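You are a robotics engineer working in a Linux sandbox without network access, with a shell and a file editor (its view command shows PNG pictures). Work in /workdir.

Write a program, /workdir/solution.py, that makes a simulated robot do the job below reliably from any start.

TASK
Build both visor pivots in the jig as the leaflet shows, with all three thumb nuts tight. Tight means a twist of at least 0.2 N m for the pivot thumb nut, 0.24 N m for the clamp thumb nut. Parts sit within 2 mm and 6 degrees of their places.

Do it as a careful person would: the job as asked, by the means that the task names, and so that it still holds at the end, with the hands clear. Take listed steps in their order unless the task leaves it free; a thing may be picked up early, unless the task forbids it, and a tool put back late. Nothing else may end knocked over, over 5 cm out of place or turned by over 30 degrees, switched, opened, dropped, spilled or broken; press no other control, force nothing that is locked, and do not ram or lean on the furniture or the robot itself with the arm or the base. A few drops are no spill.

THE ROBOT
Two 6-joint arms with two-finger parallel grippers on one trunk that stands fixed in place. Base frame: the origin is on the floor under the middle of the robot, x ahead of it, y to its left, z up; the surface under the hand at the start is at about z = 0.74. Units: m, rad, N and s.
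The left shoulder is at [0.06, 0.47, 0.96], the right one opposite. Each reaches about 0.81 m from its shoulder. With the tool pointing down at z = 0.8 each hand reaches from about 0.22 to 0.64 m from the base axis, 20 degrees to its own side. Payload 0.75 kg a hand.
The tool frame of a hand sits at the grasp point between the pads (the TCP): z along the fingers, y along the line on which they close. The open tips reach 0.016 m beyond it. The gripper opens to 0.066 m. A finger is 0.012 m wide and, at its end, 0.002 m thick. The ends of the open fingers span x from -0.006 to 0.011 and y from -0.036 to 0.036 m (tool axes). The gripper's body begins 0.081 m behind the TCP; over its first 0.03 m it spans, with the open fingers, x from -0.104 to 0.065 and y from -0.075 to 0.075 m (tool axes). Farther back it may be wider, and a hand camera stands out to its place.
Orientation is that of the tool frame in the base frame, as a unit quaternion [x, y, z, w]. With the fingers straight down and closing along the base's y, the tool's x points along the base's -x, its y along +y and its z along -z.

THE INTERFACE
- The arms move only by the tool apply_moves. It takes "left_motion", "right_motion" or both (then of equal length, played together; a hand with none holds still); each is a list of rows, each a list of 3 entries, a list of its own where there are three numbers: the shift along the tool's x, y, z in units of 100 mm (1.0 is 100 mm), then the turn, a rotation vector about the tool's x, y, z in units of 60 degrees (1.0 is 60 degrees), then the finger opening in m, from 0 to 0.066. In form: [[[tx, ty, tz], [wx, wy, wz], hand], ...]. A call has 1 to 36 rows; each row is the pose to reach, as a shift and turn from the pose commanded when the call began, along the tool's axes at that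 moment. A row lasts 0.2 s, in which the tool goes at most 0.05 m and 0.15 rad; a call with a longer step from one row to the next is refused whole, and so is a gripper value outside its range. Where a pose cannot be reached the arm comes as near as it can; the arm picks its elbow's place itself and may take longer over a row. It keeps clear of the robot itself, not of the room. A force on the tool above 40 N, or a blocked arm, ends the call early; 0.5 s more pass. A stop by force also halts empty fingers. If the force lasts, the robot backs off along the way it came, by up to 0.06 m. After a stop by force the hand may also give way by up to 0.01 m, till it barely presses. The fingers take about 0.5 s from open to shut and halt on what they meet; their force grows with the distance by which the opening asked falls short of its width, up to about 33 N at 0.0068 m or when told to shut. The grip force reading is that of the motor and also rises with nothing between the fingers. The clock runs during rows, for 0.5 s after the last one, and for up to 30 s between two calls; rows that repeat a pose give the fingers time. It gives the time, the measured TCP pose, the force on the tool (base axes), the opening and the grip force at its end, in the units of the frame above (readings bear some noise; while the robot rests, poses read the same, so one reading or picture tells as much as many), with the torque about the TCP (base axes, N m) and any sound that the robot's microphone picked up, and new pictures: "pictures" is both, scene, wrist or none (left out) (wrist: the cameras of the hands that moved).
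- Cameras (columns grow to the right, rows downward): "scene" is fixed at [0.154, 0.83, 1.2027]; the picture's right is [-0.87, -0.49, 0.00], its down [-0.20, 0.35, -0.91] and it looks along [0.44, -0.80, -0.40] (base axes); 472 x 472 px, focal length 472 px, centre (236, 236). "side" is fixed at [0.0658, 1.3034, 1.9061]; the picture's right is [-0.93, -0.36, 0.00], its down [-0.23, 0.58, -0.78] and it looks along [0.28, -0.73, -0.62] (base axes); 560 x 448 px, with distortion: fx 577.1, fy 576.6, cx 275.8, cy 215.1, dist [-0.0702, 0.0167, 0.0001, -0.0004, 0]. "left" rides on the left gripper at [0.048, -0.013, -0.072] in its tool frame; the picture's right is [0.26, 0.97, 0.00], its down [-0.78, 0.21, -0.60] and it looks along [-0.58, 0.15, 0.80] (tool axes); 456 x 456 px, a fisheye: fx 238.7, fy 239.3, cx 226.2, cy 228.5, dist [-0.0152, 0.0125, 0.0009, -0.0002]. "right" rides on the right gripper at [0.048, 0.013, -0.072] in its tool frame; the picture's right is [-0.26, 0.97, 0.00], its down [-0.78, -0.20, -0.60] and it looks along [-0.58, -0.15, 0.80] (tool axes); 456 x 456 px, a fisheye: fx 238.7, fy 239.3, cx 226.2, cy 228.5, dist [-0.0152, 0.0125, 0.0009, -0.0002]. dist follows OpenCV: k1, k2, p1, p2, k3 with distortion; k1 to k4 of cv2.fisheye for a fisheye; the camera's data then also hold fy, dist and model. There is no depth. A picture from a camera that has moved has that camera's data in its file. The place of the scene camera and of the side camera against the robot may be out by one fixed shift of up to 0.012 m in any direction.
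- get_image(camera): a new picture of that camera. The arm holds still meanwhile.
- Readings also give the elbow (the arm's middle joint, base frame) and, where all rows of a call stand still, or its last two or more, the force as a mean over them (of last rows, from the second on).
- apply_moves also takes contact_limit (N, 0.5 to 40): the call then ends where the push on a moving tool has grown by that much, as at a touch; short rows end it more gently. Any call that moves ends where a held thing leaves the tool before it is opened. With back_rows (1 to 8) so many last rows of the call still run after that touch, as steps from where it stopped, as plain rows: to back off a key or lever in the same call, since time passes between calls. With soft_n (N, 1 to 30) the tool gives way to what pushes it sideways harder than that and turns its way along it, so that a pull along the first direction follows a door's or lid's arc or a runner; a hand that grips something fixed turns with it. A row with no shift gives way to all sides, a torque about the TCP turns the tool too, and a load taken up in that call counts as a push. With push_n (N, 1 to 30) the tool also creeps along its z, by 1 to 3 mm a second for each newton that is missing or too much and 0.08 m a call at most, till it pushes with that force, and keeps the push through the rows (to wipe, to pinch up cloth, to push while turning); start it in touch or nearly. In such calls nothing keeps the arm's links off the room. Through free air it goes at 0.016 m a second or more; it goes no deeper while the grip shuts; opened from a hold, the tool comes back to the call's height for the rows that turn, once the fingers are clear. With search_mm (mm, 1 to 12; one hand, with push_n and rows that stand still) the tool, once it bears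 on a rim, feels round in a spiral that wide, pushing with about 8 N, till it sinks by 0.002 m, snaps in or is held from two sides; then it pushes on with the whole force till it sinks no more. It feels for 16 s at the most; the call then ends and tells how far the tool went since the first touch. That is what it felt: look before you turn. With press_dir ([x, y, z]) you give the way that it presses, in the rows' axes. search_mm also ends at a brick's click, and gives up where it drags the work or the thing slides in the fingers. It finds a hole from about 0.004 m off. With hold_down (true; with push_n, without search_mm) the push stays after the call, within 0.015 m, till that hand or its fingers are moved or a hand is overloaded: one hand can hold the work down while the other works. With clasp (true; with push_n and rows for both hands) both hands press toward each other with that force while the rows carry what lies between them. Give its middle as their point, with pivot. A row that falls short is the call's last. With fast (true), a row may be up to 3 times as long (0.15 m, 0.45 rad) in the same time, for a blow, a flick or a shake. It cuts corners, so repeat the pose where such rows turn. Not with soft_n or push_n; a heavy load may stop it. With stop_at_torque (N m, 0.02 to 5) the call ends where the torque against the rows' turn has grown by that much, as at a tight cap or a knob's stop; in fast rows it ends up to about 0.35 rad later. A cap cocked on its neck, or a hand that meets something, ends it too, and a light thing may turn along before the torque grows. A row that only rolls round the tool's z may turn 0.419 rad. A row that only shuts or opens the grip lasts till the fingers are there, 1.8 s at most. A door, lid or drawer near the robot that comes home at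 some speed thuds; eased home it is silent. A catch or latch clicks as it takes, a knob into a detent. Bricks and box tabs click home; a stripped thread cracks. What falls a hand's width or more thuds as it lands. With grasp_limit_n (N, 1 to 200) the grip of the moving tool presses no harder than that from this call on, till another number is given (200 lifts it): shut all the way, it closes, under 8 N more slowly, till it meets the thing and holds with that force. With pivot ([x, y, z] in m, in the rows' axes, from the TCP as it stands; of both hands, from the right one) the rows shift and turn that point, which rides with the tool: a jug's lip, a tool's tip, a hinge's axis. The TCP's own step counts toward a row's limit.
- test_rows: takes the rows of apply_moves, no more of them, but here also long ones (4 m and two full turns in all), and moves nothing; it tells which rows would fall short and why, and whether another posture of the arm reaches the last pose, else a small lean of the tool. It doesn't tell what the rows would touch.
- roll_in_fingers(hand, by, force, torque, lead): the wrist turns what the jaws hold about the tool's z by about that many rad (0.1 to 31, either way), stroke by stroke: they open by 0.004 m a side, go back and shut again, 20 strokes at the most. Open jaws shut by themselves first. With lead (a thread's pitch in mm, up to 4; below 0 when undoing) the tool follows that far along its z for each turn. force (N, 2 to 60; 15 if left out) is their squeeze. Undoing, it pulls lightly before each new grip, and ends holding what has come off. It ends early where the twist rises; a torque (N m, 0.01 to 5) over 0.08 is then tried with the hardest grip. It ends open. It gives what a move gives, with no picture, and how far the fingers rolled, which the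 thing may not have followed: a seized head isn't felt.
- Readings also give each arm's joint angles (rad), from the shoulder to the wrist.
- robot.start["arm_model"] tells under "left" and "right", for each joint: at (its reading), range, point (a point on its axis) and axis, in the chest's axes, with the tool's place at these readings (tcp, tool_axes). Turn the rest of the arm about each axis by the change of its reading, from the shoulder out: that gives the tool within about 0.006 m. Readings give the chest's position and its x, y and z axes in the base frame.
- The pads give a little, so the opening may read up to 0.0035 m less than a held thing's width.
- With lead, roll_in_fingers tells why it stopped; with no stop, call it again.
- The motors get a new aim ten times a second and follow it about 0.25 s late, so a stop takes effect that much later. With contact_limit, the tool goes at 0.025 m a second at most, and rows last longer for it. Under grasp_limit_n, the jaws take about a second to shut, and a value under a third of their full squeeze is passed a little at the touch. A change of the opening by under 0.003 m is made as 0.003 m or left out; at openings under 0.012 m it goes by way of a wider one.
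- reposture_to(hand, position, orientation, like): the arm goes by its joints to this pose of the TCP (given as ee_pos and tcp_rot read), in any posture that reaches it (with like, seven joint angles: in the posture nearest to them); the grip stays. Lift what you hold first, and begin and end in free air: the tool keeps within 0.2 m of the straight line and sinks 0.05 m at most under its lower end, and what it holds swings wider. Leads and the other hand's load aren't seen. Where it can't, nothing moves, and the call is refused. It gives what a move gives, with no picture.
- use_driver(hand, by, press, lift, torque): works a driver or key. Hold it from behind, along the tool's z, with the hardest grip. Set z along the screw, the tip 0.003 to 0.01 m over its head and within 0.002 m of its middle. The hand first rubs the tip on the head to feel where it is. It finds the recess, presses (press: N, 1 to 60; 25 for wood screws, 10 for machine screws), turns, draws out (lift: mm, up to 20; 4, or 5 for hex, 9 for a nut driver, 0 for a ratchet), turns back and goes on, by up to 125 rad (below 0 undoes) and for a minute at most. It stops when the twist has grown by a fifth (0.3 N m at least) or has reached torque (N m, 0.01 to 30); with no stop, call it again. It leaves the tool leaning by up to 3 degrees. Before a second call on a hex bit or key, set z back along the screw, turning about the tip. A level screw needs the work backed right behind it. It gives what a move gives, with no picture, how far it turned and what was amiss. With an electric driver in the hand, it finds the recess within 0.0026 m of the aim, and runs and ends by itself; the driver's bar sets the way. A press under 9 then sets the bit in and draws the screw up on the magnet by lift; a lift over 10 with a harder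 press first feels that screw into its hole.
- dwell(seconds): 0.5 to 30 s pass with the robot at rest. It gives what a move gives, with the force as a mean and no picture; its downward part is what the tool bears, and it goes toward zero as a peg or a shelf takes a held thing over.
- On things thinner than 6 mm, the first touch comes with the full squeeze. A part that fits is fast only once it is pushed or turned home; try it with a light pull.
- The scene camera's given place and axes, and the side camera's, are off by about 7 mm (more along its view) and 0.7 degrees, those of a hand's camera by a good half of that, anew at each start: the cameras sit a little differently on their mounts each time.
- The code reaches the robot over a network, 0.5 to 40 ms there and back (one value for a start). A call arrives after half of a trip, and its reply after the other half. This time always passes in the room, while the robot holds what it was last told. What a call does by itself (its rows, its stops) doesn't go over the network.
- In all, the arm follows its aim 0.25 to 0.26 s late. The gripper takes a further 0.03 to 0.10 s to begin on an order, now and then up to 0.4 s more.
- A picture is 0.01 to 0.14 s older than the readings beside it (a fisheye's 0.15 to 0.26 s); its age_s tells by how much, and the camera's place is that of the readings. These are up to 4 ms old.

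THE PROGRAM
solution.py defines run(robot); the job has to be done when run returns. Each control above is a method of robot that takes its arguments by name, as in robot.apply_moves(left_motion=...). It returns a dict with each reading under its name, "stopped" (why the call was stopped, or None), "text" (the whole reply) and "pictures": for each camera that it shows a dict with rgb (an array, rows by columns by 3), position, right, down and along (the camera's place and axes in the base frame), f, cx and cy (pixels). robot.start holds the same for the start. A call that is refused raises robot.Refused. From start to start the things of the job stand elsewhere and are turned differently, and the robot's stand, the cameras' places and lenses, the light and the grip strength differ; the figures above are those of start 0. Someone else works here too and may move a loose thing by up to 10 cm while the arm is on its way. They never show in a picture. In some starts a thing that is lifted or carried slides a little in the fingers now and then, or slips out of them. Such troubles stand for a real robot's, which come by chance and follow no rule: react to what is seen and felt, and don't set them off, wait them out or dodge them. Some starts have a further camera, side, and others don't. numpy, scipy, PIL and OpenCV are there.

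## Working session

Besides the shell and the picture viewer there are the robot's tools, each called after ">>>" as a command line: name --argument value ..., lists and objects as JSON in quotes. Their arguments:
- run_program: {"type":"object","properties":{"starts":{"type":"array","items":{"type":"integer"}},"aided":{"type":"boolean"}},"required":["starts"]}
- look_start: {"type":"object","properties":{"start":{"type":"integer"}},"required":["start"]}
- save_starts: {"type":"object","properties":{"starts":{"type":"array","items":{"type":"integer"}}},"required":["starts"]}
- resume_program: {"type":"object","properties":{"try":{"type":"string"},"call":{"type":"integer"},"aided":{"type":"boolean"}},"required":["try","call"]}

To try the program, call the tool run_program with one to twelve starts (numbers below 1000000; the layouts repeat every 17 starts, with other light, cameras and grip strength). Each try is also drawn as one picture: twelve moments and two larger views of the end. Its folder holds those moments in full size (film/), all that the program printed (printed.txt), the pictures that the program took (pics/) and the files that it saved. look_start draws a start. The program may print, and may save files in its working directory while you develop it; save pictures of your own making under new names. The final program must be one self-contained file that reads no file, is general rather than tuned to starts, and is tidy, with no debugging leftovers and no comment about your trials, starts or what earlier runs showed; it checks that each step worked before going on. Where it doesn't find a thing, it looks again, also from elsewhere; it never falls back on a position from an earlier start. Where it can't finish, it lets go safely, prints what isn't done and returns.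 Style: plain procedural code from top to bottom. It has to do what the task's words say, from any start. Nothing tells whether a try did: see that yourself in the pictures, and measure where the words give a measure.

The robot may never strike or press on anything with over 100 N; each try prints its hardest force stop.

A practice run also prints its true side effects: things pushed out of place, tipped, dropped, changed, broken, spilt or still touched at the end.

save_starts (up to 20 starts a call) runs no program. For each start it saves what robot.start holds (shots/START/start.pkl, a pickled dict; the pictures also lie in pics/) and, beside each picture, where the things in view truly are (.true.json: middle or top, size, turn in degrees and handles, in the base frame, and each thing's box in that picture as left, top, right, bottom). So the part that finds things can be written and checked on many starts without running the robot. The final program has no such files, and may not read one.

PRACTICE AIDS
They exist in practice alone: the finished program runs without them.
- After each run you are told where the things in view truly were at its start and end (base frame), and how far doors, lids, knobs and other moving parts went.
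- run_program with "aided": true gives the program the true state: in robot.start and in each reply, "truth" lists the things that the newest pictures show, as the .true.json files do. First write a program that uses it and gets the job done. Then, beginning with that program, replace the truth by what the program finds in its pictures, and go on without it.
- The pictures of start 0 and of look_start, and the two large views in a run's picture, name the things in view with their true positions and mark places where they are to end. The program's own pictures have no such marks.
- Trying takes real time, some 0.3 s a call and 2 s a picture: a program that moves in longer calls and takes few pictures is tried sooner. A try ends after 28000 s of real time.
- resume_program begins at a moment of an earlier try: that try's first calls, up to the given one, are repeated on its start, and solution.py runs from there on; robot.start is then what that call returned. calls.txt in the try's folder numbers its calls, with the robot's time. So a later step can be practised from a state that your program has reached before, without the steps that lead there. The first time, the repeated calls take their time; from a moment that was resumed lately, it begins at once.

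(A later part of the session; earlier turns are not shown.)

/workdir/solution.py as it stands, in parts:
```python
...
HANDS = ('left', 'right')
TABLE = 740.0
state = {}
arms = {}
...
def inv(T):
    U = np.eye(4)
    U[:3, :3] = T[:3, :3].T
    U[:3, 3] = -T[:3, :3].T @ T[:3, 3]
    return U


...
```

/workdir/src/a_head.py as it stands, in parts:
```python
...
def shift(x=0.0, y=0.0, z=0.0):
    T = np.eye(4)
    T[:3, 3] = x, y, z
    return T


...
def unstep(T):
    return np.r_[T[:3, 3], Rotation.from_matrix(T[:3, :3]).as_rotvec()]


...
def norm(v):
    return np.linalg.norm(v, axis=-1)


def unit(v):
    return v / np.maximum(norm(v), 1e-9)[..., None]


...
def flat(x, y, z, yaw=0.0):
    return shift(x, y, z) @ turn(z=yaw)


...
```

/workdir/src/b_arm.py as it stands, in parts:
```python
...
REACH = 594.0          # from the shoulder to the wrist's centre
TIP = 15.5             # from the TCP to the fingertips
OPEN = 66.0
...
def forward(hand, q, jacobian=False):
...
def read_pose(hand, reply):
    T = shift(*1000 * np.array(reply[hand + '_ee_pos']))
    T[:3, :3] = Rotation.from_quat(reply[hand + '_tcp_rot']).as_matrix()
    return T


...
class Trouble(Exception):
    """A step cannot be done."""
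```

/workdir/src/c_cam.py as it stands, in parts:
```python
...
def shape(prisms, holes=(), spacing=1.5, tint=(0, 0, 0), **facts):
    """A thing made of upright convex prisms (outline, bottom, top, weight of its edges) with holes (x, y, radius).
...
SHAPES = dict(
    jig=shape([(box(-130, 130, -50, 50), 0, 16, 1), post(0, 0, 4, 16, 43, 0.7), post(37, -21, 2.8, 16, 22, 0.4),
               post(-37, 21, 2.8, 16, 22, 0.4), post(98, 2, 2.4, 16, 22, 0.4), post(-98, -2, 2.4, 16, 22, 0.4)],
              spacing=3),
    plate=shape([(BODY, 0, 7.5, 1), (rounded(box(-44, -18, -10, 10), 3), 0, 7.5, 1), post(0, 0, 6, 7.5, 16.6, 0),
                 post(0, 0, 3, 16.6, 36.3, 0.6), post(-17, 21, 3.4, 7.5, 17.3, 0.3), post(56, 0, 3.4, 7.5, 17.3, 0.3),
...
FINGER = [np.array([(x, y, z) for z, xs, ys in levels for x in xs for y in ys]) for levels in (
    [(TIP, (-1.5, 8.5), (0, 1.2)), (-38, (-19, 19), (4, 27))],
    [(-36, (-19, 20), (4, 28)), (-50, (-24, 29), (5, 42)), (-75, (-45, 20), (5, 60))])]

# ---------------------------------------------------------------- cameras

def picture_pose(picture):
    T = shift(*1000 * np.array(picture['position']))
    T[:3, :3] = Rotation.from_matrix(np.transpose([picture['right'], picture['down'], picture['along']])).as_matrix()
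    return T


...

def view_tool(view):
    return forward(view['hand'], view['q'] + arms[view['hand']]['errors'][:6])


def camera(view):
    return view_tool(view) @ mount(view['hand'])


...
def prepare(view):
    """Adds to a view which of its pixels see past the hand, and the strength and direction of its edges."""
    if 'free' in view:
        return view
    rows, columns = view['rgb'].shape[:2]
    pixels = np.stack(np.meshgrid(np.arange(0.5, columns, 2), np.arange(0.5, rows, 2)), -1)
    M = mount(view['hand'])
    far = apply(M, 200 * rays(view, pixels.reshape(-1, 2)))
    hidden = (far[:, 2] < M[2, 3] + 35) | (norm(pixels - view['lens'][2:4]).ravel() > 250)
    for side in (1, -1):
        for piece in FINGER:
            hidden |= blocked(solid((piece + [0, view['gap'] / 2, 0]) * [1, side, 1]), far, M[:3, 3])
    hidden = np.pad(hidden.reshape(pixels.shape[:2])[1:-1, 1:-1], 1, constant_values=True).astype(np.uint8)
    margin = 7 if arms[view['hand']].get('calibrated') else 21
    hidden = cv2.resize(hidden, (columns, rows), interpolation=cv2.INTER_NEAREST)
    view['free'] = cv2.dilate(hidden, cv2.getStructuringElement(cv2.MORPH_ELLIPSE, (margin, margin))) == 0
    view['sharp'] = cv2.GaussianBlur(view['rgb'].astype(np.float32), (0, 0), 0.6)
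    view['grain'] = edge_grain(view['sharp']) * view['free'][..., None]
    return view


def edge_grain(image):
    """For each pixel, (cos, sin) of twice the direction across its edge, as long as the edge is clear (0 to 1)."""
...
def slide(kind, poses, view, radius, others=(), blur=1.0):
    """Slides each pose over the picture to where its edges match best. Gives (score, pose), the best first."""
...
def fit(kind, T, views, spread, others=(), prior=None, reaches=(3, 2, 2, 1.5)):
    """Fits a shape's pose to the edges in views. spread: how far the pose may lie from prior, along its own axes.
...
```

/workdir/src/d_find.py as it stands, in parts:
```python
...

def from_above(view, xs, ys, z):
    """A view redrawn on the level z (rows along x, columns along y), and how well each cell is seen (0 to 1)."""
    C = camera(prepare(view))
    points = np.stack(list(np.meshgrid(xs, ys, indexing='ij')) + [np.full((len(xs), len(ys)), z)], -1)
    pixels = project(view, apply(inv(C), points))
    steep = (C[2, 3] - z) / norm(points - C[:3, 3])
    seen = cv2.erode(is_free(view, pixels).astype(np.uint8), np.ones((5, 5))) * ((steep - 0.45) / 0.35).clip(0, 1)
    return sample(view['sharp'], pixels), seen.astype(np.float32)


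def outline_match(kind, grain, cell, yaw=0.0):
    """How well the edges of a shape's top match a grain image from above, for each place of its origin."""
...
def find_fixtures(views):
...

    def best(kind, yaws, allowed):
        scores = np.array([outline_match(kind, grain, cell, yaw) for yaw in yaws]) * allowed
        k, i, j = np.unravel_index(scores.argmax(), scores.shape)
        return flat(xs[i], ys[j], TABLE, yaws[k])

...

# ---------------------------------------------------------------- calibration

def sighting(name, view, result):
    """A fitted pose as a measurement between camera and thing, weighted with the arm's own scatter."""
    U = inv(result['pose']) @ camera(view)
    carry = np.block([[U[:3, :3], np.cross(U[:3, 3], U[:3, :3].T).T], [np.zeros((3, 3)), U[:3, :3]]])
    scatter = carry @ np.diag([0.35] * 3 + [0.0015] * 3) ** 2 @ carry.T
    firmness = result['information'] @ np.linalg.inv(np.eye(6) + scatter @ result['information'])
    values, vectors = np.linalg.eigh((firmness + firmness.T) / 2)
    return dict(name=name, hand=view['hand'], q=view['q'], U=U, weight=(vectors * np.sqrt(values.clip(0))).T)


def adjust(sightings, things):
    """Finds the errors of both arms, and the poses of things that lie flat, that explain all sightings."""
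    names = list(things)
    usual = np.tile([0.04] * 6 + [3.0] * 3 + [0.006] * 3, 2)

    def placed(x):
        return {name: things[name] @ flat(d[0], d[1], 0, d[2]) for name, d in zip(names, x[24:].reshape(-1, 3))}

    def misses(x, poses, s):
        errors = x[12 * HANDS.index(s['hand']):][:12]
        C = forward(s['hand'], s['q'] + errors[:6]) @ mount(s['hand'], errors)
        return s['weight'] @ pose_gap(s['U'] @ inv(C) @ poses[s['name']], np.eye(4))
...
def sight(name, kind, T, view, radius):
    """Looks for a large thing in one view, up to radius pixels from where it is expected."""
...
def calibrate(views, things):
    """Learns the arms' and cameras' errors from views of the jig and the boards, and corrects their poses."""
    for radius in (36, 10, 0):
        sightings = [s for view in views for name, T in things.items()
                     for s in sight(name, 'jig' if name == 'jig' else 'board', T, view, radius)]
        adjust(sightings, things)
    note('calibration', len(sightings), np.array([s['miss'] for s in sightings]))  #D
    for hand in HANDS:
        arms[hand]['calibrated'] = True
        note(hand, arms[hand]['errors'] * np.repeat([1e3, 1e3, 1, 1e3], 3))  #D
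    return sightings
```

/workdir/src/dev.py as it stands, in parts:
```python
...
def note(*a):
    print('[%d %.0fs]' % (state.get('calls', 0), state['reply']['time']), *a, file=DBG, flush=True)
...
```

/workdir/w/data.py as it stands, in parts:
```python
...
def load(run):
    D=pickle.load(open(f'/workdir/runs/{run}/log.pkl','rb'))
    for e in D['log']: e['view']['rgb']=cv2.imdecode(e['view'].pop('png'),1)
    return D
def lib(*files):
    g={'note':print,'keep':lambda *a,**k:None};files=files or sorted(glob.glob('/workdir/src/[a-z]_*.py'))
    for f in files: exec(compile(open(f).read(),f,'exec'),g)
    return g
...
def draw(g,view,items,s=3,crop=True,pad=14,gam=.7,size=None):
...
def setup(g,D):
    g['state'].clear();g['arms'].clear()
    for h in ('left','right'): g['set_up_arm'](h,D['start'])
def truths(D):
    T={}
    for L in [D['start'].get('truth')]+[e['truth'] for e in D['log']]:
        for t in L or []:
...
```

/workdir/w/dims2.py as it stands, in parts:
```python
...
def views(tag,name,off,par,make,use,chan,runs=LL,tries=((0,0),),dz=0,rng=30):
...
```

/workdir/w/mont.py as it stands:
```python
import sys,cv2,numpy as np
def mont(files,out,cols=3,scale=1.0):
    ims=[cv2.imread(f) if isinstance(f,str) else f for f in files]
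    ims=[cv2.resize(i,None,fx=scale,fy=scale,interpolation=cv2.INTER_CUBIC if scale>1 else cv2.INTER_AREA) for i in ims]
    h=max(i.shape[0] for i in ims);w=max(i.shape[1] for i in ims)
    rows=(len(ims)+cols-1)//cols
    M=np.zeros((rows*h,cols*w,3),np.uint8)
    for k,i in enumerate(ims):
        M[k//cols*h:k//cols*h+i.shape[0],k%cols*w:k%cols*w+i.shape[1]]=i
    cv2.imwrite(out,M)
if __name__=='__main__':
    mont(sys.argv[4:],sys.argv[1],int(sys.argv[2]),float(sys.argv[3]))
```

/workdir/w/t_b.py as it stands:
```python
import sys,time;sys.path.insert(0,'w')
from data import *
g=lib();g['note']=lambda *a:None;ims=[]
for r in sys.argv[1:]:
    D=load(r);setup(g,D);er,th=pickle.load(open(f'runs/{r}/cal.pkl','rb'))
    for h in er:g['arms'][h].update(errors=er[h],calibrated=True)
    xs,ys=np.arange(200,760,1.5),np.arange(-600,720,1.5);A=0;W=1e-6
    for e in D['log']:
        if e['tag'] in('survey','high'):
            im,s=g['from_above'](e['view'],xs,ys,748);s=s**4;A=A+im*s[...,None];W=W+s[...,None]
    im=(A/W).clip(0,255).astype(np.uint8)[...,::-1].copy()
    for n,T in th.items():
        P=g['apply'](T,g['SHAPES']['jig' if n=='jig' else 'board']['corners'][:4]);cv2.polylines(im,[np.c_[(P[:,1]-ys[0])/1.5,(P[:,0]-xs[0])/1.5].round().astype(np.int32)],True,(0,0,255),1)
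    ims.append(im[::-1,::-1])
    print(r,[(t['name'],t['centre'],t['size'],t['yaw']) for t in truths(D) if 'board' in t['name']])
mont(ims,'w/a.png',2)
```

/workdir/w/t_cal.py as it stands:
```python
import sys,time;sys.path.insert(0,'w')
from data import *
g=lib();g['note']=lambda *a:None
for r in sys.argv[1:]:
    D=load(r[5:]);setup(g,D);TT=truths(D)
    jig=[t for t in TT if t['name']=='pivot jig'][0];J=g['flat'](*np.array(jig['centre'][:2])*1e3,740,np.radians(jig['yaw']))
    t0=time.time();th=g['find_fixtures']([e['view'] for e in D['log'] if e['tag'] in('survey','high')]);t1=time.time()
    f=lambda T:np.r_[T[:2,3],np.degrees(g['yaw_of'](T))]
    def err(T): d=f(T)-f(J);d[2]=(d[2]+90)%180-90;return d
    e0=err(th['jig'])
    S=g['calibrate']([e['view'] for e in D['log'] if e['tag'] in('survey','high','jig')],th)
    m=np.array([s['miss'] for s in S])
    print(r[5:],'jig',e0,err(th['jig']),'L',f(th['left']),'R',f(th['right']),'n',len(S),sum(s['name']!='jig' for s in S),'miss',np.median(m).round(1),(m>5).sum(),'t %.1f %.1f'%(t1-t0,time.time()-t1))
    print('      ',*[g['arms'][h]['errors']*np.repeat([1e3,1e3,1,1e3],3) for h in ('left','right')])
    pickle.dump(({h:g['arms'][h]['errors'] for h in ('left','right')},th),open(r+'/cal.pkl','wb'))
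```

```bash
cd /workdir; python - <<'E'
import re
s=open('src/c_cam.py').read()
s=s.replace("""    [(TIP, (-1.5, 8.5), (0, 1.2)), (-38, (-19, 19), (4, 27))],""","""    [(TIP, (-0.7, 9), (0, 2.5)), (-38, (-20, 20), (5, 26))],""")
s=s.replace("""    margin = 7 if arms[view['hand']].get('calibrated') else 21
""","").replace("(margin, margin)","(7, 7)")
s=s.replace("""def view_tool(view):
    return forward(view['hand'], view['q'] + arms[view['hand']]['errors'][:6])
""","""def view_tool(view):
    \"\"\"Where the tool was. A view without joint angles is taken in the tool's own frame.\"\"\"
    return np.eye(4) if view['q'] is None else forward(view['hand'], view['q'] + arms[view['hand']]['errors'][:6])
""")
s=s.replace("""

# ---------------------------------------------------------------- cameras
""","""

def fingertips():
    \"\"\"The edges of the wide open fingers that stand out against the table.\"\"\"
    rows, toward = [], [0.5, 0, -0.87]
    for side in (1, -1):
        for a, b, count in (((9, 2.5, TIP), (14.3, 13.2, -10), 20), ((9, 0, TIP), (-0.7, 0, TIP), 12),
                            ((-0.7, 0, TIP), (-9.8, 2.5, -10), 20)):
            a, b = (np.add(end, [0, OPEN / 2, 0]) * [1, side, 1] for end in (a, b))
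            rows += [np.r_[a + (b - a) * k, unit(b - a), toward, toward, 1, 0] for k in np.linspace(0.15, 0.9, count)]
    return dict(edges=np.array(rows), solids=[], tint=np.zeros(3))


SHAPES['fingers'] = fingertips()


# ---------------------------------------------------------------- cameras
""")
open('src/c_cam.py','w').write(s)
s=open('src/b_arm.py').read();s=s.replace("TIP = 15.5 ","TIP = 15.8 ");open('src/b_arm.py','w').write(s)
s=open('src/d_find.py').read()
a=s.index("    def best(kind");b=s.index("# ---------------------------------------------------------------- calibration")
s=s[:a]+'''    def best(kind, yaws, image, allowed):
        scores = np.array([outline_match(kind, image, cell, yaw) for yaw in np.radians(yaws)]) * allowed
        k, i, j = np.unravel_index(scores.argmax(), scores.shape)
        return flat(xs[i], ys[j], TABLE, np.radians(yaws[k]))

    def near(values, middle, half):
        return abs(values - middle) < half

    slants = np.arange(-10, 11, 2)
    middle = best('board', slants, grain, near(xs, 450, 130)[:, None] & (ys > 170))[1, 3] - BOARDS_APART / 2
    across = grain[:, near(ys, middle, 160), 0]
    state['front'] = xs[(np.percentile(-across, 30, axis=1) * (xs < 340)).argmax()]
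    inner = grain * near(xs, state['front'] + 185, 170)[:, None, None]
    things = {hand: best('board', slants, inner, near(xs, state['front'] + 175, 65)[:, None]
                         & near(ys, middle + side * BOARDS_APART / 2, 45)) for hand, side in zip(HANDS, (1, -1))}
    things['jig'] = best('jig', np.arange(0, 180, 3), grain,
                         near(xs, state['front'] + 230, 140)[:, None] & near(ys, middle, 150))
    return things


'''+s[b:]
s=s.replace("def from_above(","BOARDS_APART = 610.0\n\n\ndef from_above(",1)
s=s.replace("def sighting(name",'''def find_mount(hand, views):
    """Sets the camera's place on the hand by the fingertips, which stand still in all its views."""
    mean = np.mean([view['rgb'] for view in views], 0).astype(np.float32)
    view = dict(views[0], q=None, sharp=mean, grain=edge_grain(mean), free=np.ones(mean.shape[:2], bool))
    starts = slide('fingers', [shift(z=z) for z in range(-12, 13, 3)], view, 34, blur=2)[:3]
    result = max((fit('fingers', start, [view], [8, 8, 8, 0.004, 0.004, 0.004], prior=np.eye(4), reaches=(5, 3, 2, 2))
                  for _, start in starts), key=lambda r: r['score'])
    note('mount', hand, unstep(result['pose']) * [1, 1, 1, 1e3, 1e3, 1e3], round(result['score'], 2))  #D
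    if result['score'] < 0.6:
        raise Trouble('the %s camera does not show the fingertips' % hand)
    arms[hand]['mount'] = inv(result['pose']) @ arms[hand]['mount']


def sighting(name''')
s=s.replace("[0.04] * 6 + [3.0] * 3 + [0.006] * 3","[0.04] * 6 + [0.5] * 3 + [0.005] * 3")
s=s.replace("        arms[hand]['calibrated'] = True\n","").replace("    for hand in HANDS:\n        note(hand,","    for hand in HANDS:  #D\n        note(hand,")
open('src/d_find.py','w').write(s)
s=open('w/t_cal.py').read()
s=s.replace("    t0=time.time();","    M=[]\n    for h in ('left','right'):\n        g['note']=lambda *a:M.extend(a[2:]);g['find_mount'](h,[e['view'] for e in D['log'] if e['tag']=='survey' and e['view']['hand']==h]);g['note']=lambda *a:None\n    t0=time.time();")
s=s.replace("print('      ',","print('      ',M[0][:3],M[1],M[2][:3],M[3],").replace("'L',f","'front',g['state']['front'],'L',f").replace("{h:g['arms'][h]['errors'] for h in ('left','right')},th","{h:{k:g['arms'][h][k] for k in('errors','mount')} for h in ('left','right')},th,g['state']['front']")
s=s.replace("[g['arms'][h]['errors']*np.repeat([1e3,1e3,1,1e3],3)","[(g['arms'][h]['errors']*np.repeat([1e3,1e3,1,1e3],3))[[1,2,6,7,8]]")
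open('w/t_cal.py','w').write(s)
E
cat >> w/data.py <<'E'
def calibrated(g,r):
    D=load(r);setup(g,D);er,th,fr=pickle.load(open(f'/workdir/runs/{r}/cal.pkl','rb'));g['state']['front']=fr
    for h in er:g['arms'][h].update(er[h])
    return D,th
RUNS=[r.split('/')[-1] for r in sorted(glob.glob('/workdir/runs/00[78]_*'))]
E
sed -i "s/    D=load(r);setup.*/    D,th=calibrated(g,r)/; /for h in er:g/d" w/t_b.py
export OMP_NUM_THREADS=1 OPENBLAS_NUM_THREADS=1; (python w/t_cal.py runs/007* runs/008_start{19,20,21,22,24} > w/o1.txt 2>&1 & python w/t_cal.py runs/008_start{25,26,27,29,30,31,32} > w/o2.txt 2>&1; wait); cat w/o1.txt w/o2.txt
```

```text
007_start0 jig [-7.5 -8.   0. ] [4.5 5.1 0.1] front 282.5 L [506.9 306.5   1.6] R [ 498.6 -301.1    0.5] n 21 6 miss 3.6 7 t 2.5 5.2
       [-6.6  6.2  2.1] 0.97 [-1.   3.3  4.3] 0.98 [ 7.8 -5.8  0.  -0.2 -0.7] [ 10.9 -17.1  -0.2  -0.2  -0.4]
007_start1 jig [-6.  10.5  1. ] [-1.1  1.7  0.6] front 235.0 L [444.3 257.   -2.2] R [ 435.3 -352.9   -0.3] n 23 8 miss 3.5 8 t 2.1 5.3
       [ 3.1 -0.3  1.8] 0.97 [-3.  -1.   5.4] 0.98 [ 2.3 -6.1 -0.2 -0.  -0.6] [ 14.6 -25.5  -0.5  -0.1  -0.1]
008_start19 jig [-6. -7. -3.] [ 3.1  3.6 -0.1] front 235.0 L [441.2 459.    0.4] R [ 456.7 -148.7    0.8] n 22 8 miss 4.4 6 t 2.2 5.1
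       [ 1.  -3.2 -1.6] 0.98 [ 9.4 -0.2 -2.1] 0.77 [  9.2 -11.2  -0.4  -0.2  -0.3] [  6.8 -11.5  -0.3   0.2  -0.7]
008_start20 jig [-6.  0.  0.] [ 2.7 -0.4  0.6] front 235.0 L [420.5 339.5   2. ] R [ 446.1 -257.4   -0.2] n 22 7 miss 2.7 2 t 2.4 5.1
       [-2.1 -0.1  0.3] 0.97 [-0.3  0.4  3.6] 0.99 [  4.8 -10.8  -0.4   0.1  -0.5] [  7.7 -13.1  -0.4  -0.4  -1. ]
008_start21 jig [  3.  -12.5   1. ] [10.8  1.7  0.3] front 292.5 L [508.2 312.5  -1.8] R [ 500.5 -288.3    7.3] n 22 6 miss 3.4 6 t 2.1 4.8
       [-7.3  0.   1.1] 0.97 [-4.2  0.6 -4.2] 0.97 [-0.4  1.7 -0.3  0.3 -0.8] [  6.2 -10.3  -0.    0.   -0.9]
008_start22 jig [-6.  7. -3.] [ 4.6 -2.7 -0.5] front 235.0 L [369.5 240.6   0.5] R [ 443.4 -358.6    0. ] n 23 7 miss 3.2 3 t 2.0 5.2
       [ 4.3 -0.  -2.7] 0.97 [-1.8 -5.1  7.6] 0.97 [  8.1 -13.5  -0.1  -0.3  -0. ] [ 18.7 -21.9   0.2   0.1  -0.8]
008_start24 jig [ 3.5 -9.   1. ] [-4.9  4.   0.5] front 237.5 L [441.8 377.9  -1.8] R [ 437.6 -251.5    0.3] n 22 5 miss 3.5 6 t 2.3 5.2
       [ 2.8 -6.7 -1. ] 0.98 [ 5.7  4.5 -5.8] 0.98 [ 1.3  8.6 -0.1  0.3 -0.3] [-0.4  1.8 -0.4  0.  -0.5]
008_start25 jig [ 7.5 -2.5 -3. ] [ 3.5 -0.1 -0. ] front 292.5 L [487.6 275.5  -0.4] R [ 473.2 -307.5   -0.2] n 23 6 miss 3.3 4 t 2.5 5.6
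       [-1.9 -1.8  1.8] 0.97 [-1.   0.1  1.2] 0.98 [  5.2 -10.7  -0.1  -0.1  -0.3] [  9.6 -15.6  -0.1   0.2  -0.3]
008_start26 jig [  5. -13.   0.] [-2.6  7.4  1.1] front 242.5 L [429.4 414.7   0.9] R [ 441.4 -198.5    0.7] n 23 7 miss 3.7 6 t 2.2 5.4
       [ 0.3  1.2 -1.3] 0.97 [-5.3  3.6  0.7] 0.96 [-6.9 12.7 -0.3  0.   0.1] [ 1.9  0.  -0.5 -0.1 -1.1]
008_start27 jig [ 7.5  6.  -2. ] [ 2.9 -4.9 -0.6] front 250.0 L [426.2 456.4  -0.3] R [ 443.7 -158.8   -1.2] n 24 8 miss 4.2 10 t 2.1 5.9
       [-7.  -0.8  3.2] 0.63 [ 6.5  1.2 -6.7] 0.98 [-27.7  14.3   0.7  -0.1  -0.9] [ 4.6  0.7  0.1  0.1 -0.5]
008_start29 jig [17.   9.5 -1. ] [-3.7 -3.9 -0.7] front 245.0 L [440.7 250.2  -0.5] R [ 406.2 -368.4   -2.3] n 24 8 miss 3.6 8 t 2.2 4.9
       [-7.9  2.3  2.2] 0.97 [ 1.7  0.3 -0.4] 0.97 [  9.  -14.5  -0.4  -0.1  -0.6] [ 8.6 -8.   0.   0.4 -0.6]
008_start30 jig [ 0.  -1.5  1. ] [-3.   4.1  0.1] front 282.5 L [442.4 410.2   0.3] R [ 383.6 -222.3   -5.2] n 23 6 miss 4.1 7 t 1.8 4.5
       [-2.9 -5.8 -0.8] 0.98 [ 1.8 -1.6 -2.6] 0.97 [ 6.6 -3.7 -0.7  0.2 -0.7] [  8.7 -18.8   0.1   0.1  -0.6]
008_start31 jig [ 4.5  3.  -2. ] [4.4 0.7 0.4] front 245.0 L [442.6 455.4   0.3] R [ 420.8 -157.5   -1. ] n 26 8 miss 3.9 6 t 1.9 5.4
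       [-1.9 -1.2  5.7] 0.98 [ 2.   0.1 -5.6] 0.97 [  7.5 -11.2  -0.1  -0.   -0.4] [  8.4 -12.3  -0.   -0.5  -0.1]
008_start32 jig [-6.5 -2.   1. ] [ 3.4  0.3 -0.6] front 235.0 L [398.6 371.8   1. ] R [ 426.6 -247.7  -15. ] n 23 6 miss 3.1 5 t 2.2 5.1
       [0.6 6.9 3.9] 0.96 [ 3.8 -1.9 -1.4] 0.97 [ 12.9 -15.    0.    0.2  -0.2] [  4.4 -10.7  -0.2  -0.1  -0.6]
```

```bash
cd /workdir; export OMP_NUM_THREADS=1 OPENBLAS_NUM_THREADS=1; python - <<'E'
import sys;sys.path.insert(0,'w')
from data import *
g=lib();G=type('G',(),g);ims=[]
for r,h in (('008_start27','left'),('008_start19','right'),('008_start20','left')):
    D,th=calibrated(g,r);V=[e['view'] for e in D['log'] if e['tag']=='survey' and e['view']['hand']==h];print(V[0]['lens'],V[0]['gap'],G.unstep(G.inv(G.read_pose(h,D['start']))@G.picture_pose(D['start']['pictures'][h])).round(3).tolist())
    v=dict(V[0],q=None,rgb=np.mean([v['rgb'] for v in V],0).astype(np.uint8),free=np.ones((456,456),bool));ims.append(draw(g,v,[('fingers',np.eye(4))],2,pad=40))
mont(ims,'w/a.png',3)
E
cp w/a.png w/b.png; python w/t_b.py 008_start32 008_start27 >/dev/null; python w/mont.py w/a.png 1 1 w/b.png w/a.png
```

```text
(238.7, 239.3, 226.2, 228.5, array([-0.,  0.,  0., -0.])) 66.0 [44.25, -11.918, -67.209, -0.545, -0.418, 1.263]
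(238.7, 239.3, 226.2, 228.5, array([-0.,  0.,  0., -0.])) 66.0 [49.768, 12.948, -70.865, -0.448, -0.582, 1.757]
(238.7, 239.3, 226.2, 228.5, array([-0.,  0.,  0., -0.])) 66.10000000000001 [48.78, -12.775, -72.343, -0.545, -0.419, 1.263]
```

View /workdir/w/a.png

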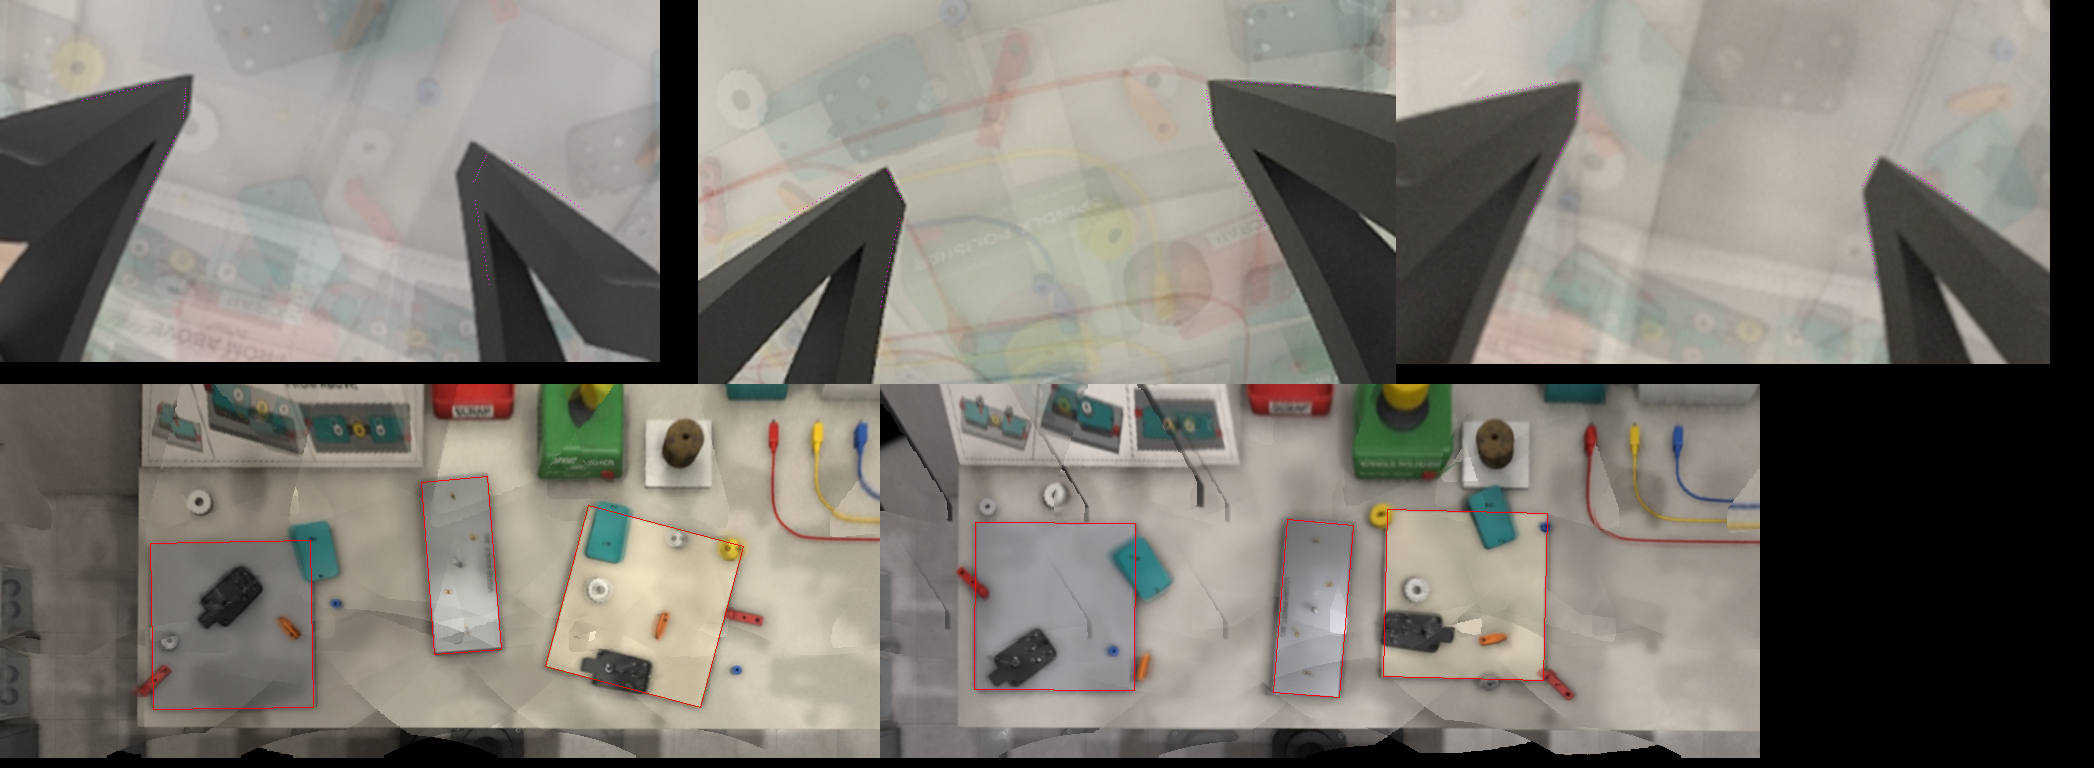

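```bash
cd /workdir; python - <<'E'
s=open('src/c_cam.py').read()
a=s.index("def fingertips");b=s.index("SHAPES['fingers']")
s=s[:a]+'''def fingertips():
    """The edges of the wide open fingers that stand out against the table."""
    rows, toward = [], np.array([0.5, 0, -0.87])
    for side in (1, -1):
        for a, b, out, count in (((9, 2.5, TIP), (14.3, 13.2, -10), (0.2, 0.2, 0.1), 20),
                                 ((9, 0, TIP), (-0.7, 0, TIP), (0, -0.2, 0), 12),
                                 ((-0.7, 0, TIP), (-9.8, 2.5, -10), (0, -0.2, 0), 20)):
            a, b = (np.add(end, [0, OPEN / 2, 0]) * [1, side, 1] for end in (a, b))
            out = np.multiply(out, [1, side, 1])
            rows += [np.r_[a + (b - a) * k, unit(b - a), out + toward, out - toward, 1, 0]
                     for k in np.linspace(0.15, 0.9, count)]
    return dict(edges=np.array(rows), solids=[], tint=-np.ones(3))


'''+s[b:]
open('src/c_cam.py','w').write(s)
s=open('src/d_find.py').read()
s=s.replace("""    starts = slide('fingers', [shift(z=z) for z in range(-12, 13, 3)], view, 34, blur=2)[:3]
""","""    line = range(-16, 17, 4)
    starts = slide('fingers', [shift(x, y, z) for x in line for y in line for z in line], view, 6, blur=2)[:12]
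""")
s=s.replace("slants = np.arange(-10, 11, 2)","slants = np.arange(-21, 22, 3)")
open('src/d_find.py','w').write(s)
E
cat > w/t_res.py <<'E'
import sys,time;sys.path.insert(0,'w')
from data import *
g=lib();G=type('G',(),g);g['note']=lambda *a:None
for r in sys.argv[1:]:
    D,th=calibrated(g,r)
    for e in D['log']:
        if e['tag'] not in('survey','high','jig'):continue
        v=e['view']
        for n,T in th.items():
            for s in G.sight(n,'jig' if n=='jig' else 'board',T,v,0):
                P=G.camera(v)@G.inv(s['U']);d=G.unstep(G.inv(T)@P)
                print(r[4:],v['hand'][0],e['tag'][:3],n,'%.2f'%s['score'],d*[1,1,1,1e3,1e3,1e3],'%.1f'%G.norm(s['weight']@d),v['q'])
E
export OMP_NUM_THREADS=1 OPENBLAS_NUM_THREADS=1; python w/t_cal.py runs/008_start27 runs/008_start19 & python w/t_res.py 008_start31 008_start29; wait
```

```text
start31 l sur left 0.57 [-0.9  0.6  1.3  1.5 22.   0.8] 4.9 [-0.2 -0.1  2.3 -0.   1.  -0.2]
start31 l sur left 0.69 [  1.3   1.4  -3.6 -24.    6.1  -0.4] 4.7 [-0.1  0.4  1.6  0.   1.2 -0.1]
start31 l sur left 0.55 [-0.3 -1.3  0.8 -9.1  2.2  0.3] 2.0 [ 0.3  0.5  1.5 -0.   1.2  0.3]
start31 l sur jig 0.73 [-5.8  3.3 -4.3 49.1 41.7  6.3] 9.2 [ 0.3  0.5  1.5 -0.   1.2  0.3]
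start31 l sur left 0.59 [-0.3  0.9 -1.2  8.5 -2.4  1.8] 1.9 [ 0.5 -0.   2.1 -0.   1.   0.5]
start31 l sur jig 0.82 [-1.2 -0.  -0.  -8.5  8.5 -7.6] 3.1 [ 0.9  0.4  1.6 -0.   1.2  0.9]
start31 l sur jig 0.62 [ -0.5  -0.3  -0.5   7.3 -23.    7.7] 6.5 [ 0.7  0.9  0.7 -0.   1.6  0.7]
start31 l hig jig 0.54 [ 0.8  0.1  3.  11.7 -3.8 -4.1] 5.2 [0.7 0.8 0.7 0.  1.7 0.7]
start31 l jig jig 0.67 [-1.1 -0.2 -3.1  3.3 15.  -3.5] 7.0 [ 0.7  0.8  0.9 -0.   1.4 -0. ]
start31 l jig jig 0.72 [-0.3 -0.6 -0.2 -8.9  4.3 -4. ] 2.6 [ 0.9  0.5  1.8 -0.8  0.6 -0.3]
start31 l jig jig 0.68 [ -0.5   0.1   1.2 -39.    1.7   2.5] 8.4 [ 0.5  0.4  1.6  0.5  0.9 -2.9]
start31 l jig jig 0.69 [ 0.5 -0.1 -0.2 -5.3 12.6  3.3] 3.9 [0.4 0.5 1.8 0.8 0.7 0.2]
start31 l jig jig 0.81 [-0.   0.4  1.9 19.5  1.6  2. ] 3.8 [ 0.9  0.4  1.6 -0.5  0.9  2.9]
start31 r sur right 0.86 [-0.3  0.6 -2.4 -0.5 -2.8  1. ] 4.9 [0.5 0.6 1.3 0.  1.3 0.5]
start31 r sur right 0.83 [ 0.4  0.1 -1.2  1.8 -5.3  0.9] 3.1 [ 0.7  0.2  1.9 -0.   1.   0.7]
start31 r sur right 0.85 [ 0.3  0.1 -2.8 -6.7 -9.1 -0.6] 4.0 [1.  0.6 1.2 0.  1.3 1. ]
start31 r sur jig 0.89 [ 1.1 -0.6  1.3 -9.5 -5.   2.6] 3.2 [1.  0.6 1.2 0.  1.3 1. ]
start31 r sur jig 0.80 [ 0.2 -1.2  0.6  2.9  8.2 -4.6] 3.1 [0.8 0.9 0.8 0.  1.2 0.8]
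start31 r hig right 0.93 [  0.1  -1.9  -3.3 -13.1   3.7  -3.4] 4.3 [ 0.8  0.7  0.7 -0.   1.3  0.8]
start31 r hig jig 0.81 [ 0.6  0.2  0.3 -2.4  7.4 -1.6] 1.9 [ 0.8  0.7  0.7 -0.   1.3  0.8]
start31 r jig jig 0.85 [-0.2 -0.   1.   2.2  3.2 -1.2] 2.7 [ 1.   0.9  0.8  0.   0.9 -0. ]
start31 r jig jig 0.83 [-0.5  1.   0.8 14.8  3.5 -4.1] 3.9 [0.8 1.  0.9 0.5 0.8 0.7]
start31 r jig jig 0.86 [-0.3  0.5  0.6  0.9  9.1 -8.3] 4.6 [ 1.1  0.9  0.9 -0.5  1.   2.8]
start31 r jig jig 0.82 [-0.6  0.5 -0.4  5.7  2.7  0.8] 2.9 [ 1.   0.9  1.1  0.   0.5 -0. ]
start31 r jig jig 0.82 [-0.3 -0.   0.2 -3.5  0.3  0.6] 1.5 [ 1.2  1.   0.8 -0.6  0.9 -0.6]
start31 r jig jig 0.78 [  1.4   0.3  -0.3  -0.5 -19.2   2.8] 7.0 [ 0.8  0.9  0.9  0.5  1.  -2.8]
start29 l sur left 0.59 [  0.2  -2.2  -1.7   7.6 -13.8  -6.1] 5.8 [ 0.3  0.5  1.5 -0.   1.2  0.3]
start29 l sur left 0.63 [ 0.3  0.1 -0.6 -4.1 -6.   0.5] 1.3 [ 0.5 -0.   2.1  0.   1.   0.5]
start29 l sur left 0.66 [-0.   0.5 -0.4  2.5 -0.8  0.7] 0.9 [0.9 0.4 1.6 0.  1.2 0.9]
start29 l sur left 0.62 [ 2.5  1.7 -4.2 21.6  0.5  0.5] 2.9 [0.7 0.9 0.7 0.  1.6 0.7]
start29 l jig jig 0.82 [-0.1  1.2 -0.1 -2.7  5.3  0.8] 3.6 [1.  0.9 0.8 0.  1.  0. ]
start29 l jig jig 0.74 [ -0.6  -1.2   1.5 -21.2  -2.1   1.3] 5.1 [ 1.2  1.   0.7 -0.5  1.  -0.8]
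start29 l jig jig 0.78 [ -0.5  -0.7   2.6 -21.6   4.9  -0.9] 5.3 [ 0.9  0.9  0.9  0.4  1.  -2.8]
start29 l jig jig 0.79 [-0.2 -0.9 -0.3 -4.5 -0.5  1.8] 2.4 [ 1.   0.9  1.2 -0.   0.4  0. ]
start29 l jig jig 0.77 [ 0.1  0.1  0.1 -3.8  5.8  2.7] 2.7 [0.8 1.  0.8 0.6 0.9 0.6]
start29 l jig jig 0.77 [-1.3 -1.7 -0.6 -8.9 32.7  2.4] 10.2 [ 1.2  0.9  0.9 -0.4  1.   2.8]
start29 r sur right 0.77 [ 0.4  0.2 -1.   0.7  0.3 -0.3] 2.4 [ 0.1 -0.1  2.3  0.   1.   0.1]
start29 r sur right 0.78 [-0.6  0.2 -2.4 -1.1  0.3  0.8] 5.1 [ 0.1  0.4  1.6 -0.   1.2  0.1]
start29 r sur right 0.76 [-0.7  0.6 -3.5 -6.   4.2 -3.6] 4.9 [0.5 0.6 1.3 0.  1.3 0.5]
start29 r sur jig 0.82 [ 1.4 -1.   2.8 17.9 -2.2 -0.4] 5.2 [0.5 0.6 1.3 0.  1.3 0.5]
start29 r sur right 0.73 [-0.  -0.9 -1.8 -3.8 -2.6 -0.6] 3.1 [ 0.7  0.1  2.  -0.   1.1  0.7]
start29 r sur jig 0.83 [ 0.1 -0.   2.  20.3 -8.7  2.1] 3.1 [ 0.7  0.1  2.  -0.   1.1  0.7]
start29 r sur jig 0.80 [-0.9 -0.3  1.1 -2.2  0.1 -0.4] 2.2 [ 1.   0.6  1.2 -0.   1.3  1. ]
start29 r sur jig 0.81 [ -0.7   0.3  -0.3 -11.1   7.1   1.1] 2.7 [0.8 0.9 0.8 0.  1.2 0.8]
start29 r hig jig 0.79 [ -0.5   1.8  -1.2 -14.1  21.5   3.4] 5.1 [ 0.8  0.7  0.8 -0.   1.3  0.8]
start29 r jig jig 0.69 [0.3 0.1 0.5 0.7 8.2 6.2] 3.6 [ 0.7  0.6  1.2  0.   1.3 -0. ]
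start29 r jig jig 0.77 [ 0.8  0.4 -0.2 12.4 -5.3 -0.8] 3.2 [0.5 0.4 2.  0.9 0.6 0.2]
start29 r jig jig 0.79 [-0.   0.7 -0.2 -0.4 23.5 -1.7] 6.1 [ 1.   0.3  1.8 -0.5  0.8  3. ]
start29 r jig jig 0.74 [ 0.1  0.1  0.7  4.   3.2 -4.1] 3.2 [ 1.   0.4  1.9 -0.9  0.6 -0.1]
start29 r jig jig 0.82 [-0.8 -0.6  1.4 -1.1 -1.9  3.2] 4.0 [ 0.5  0.3  1.8  0.5  0.8 -3. ]
008_start27 jig [-10.    8.5  -2. ] [ 1.6 -4.  -0.4] front 242.5 L [425.6 456.7  -0.2] R [ 443.  -157.9   -1.1] n 24 8 miss 3.5 5 t 2.5 5.9
       [-11.8  -3.   13.4] 0.97 [ 6.5  1.2 -6.7] 0.98 [ 1.9 -3.5 -0.3  0.  -1. ] [ 4.6  0.7  0.1  0.1 -0.5]
008_start19 jig [-6. -7. -3.] [ 3.   3.3 -0.2] front 232.5 L [441.3 458.7   0.3] R [ 456.2 -148.7    0.8] n 21 7 miss 4.5 5 t 2.4 5.1
       [ 1.  -3.2 -1.6] 0.98 [ 9.7 -0.4 -1.5] 0.95 [  9.3 -11.3  -0.4  -0.2  -0.3] [ 6.3 -9.2 -0.2  0.  -0.5]
```

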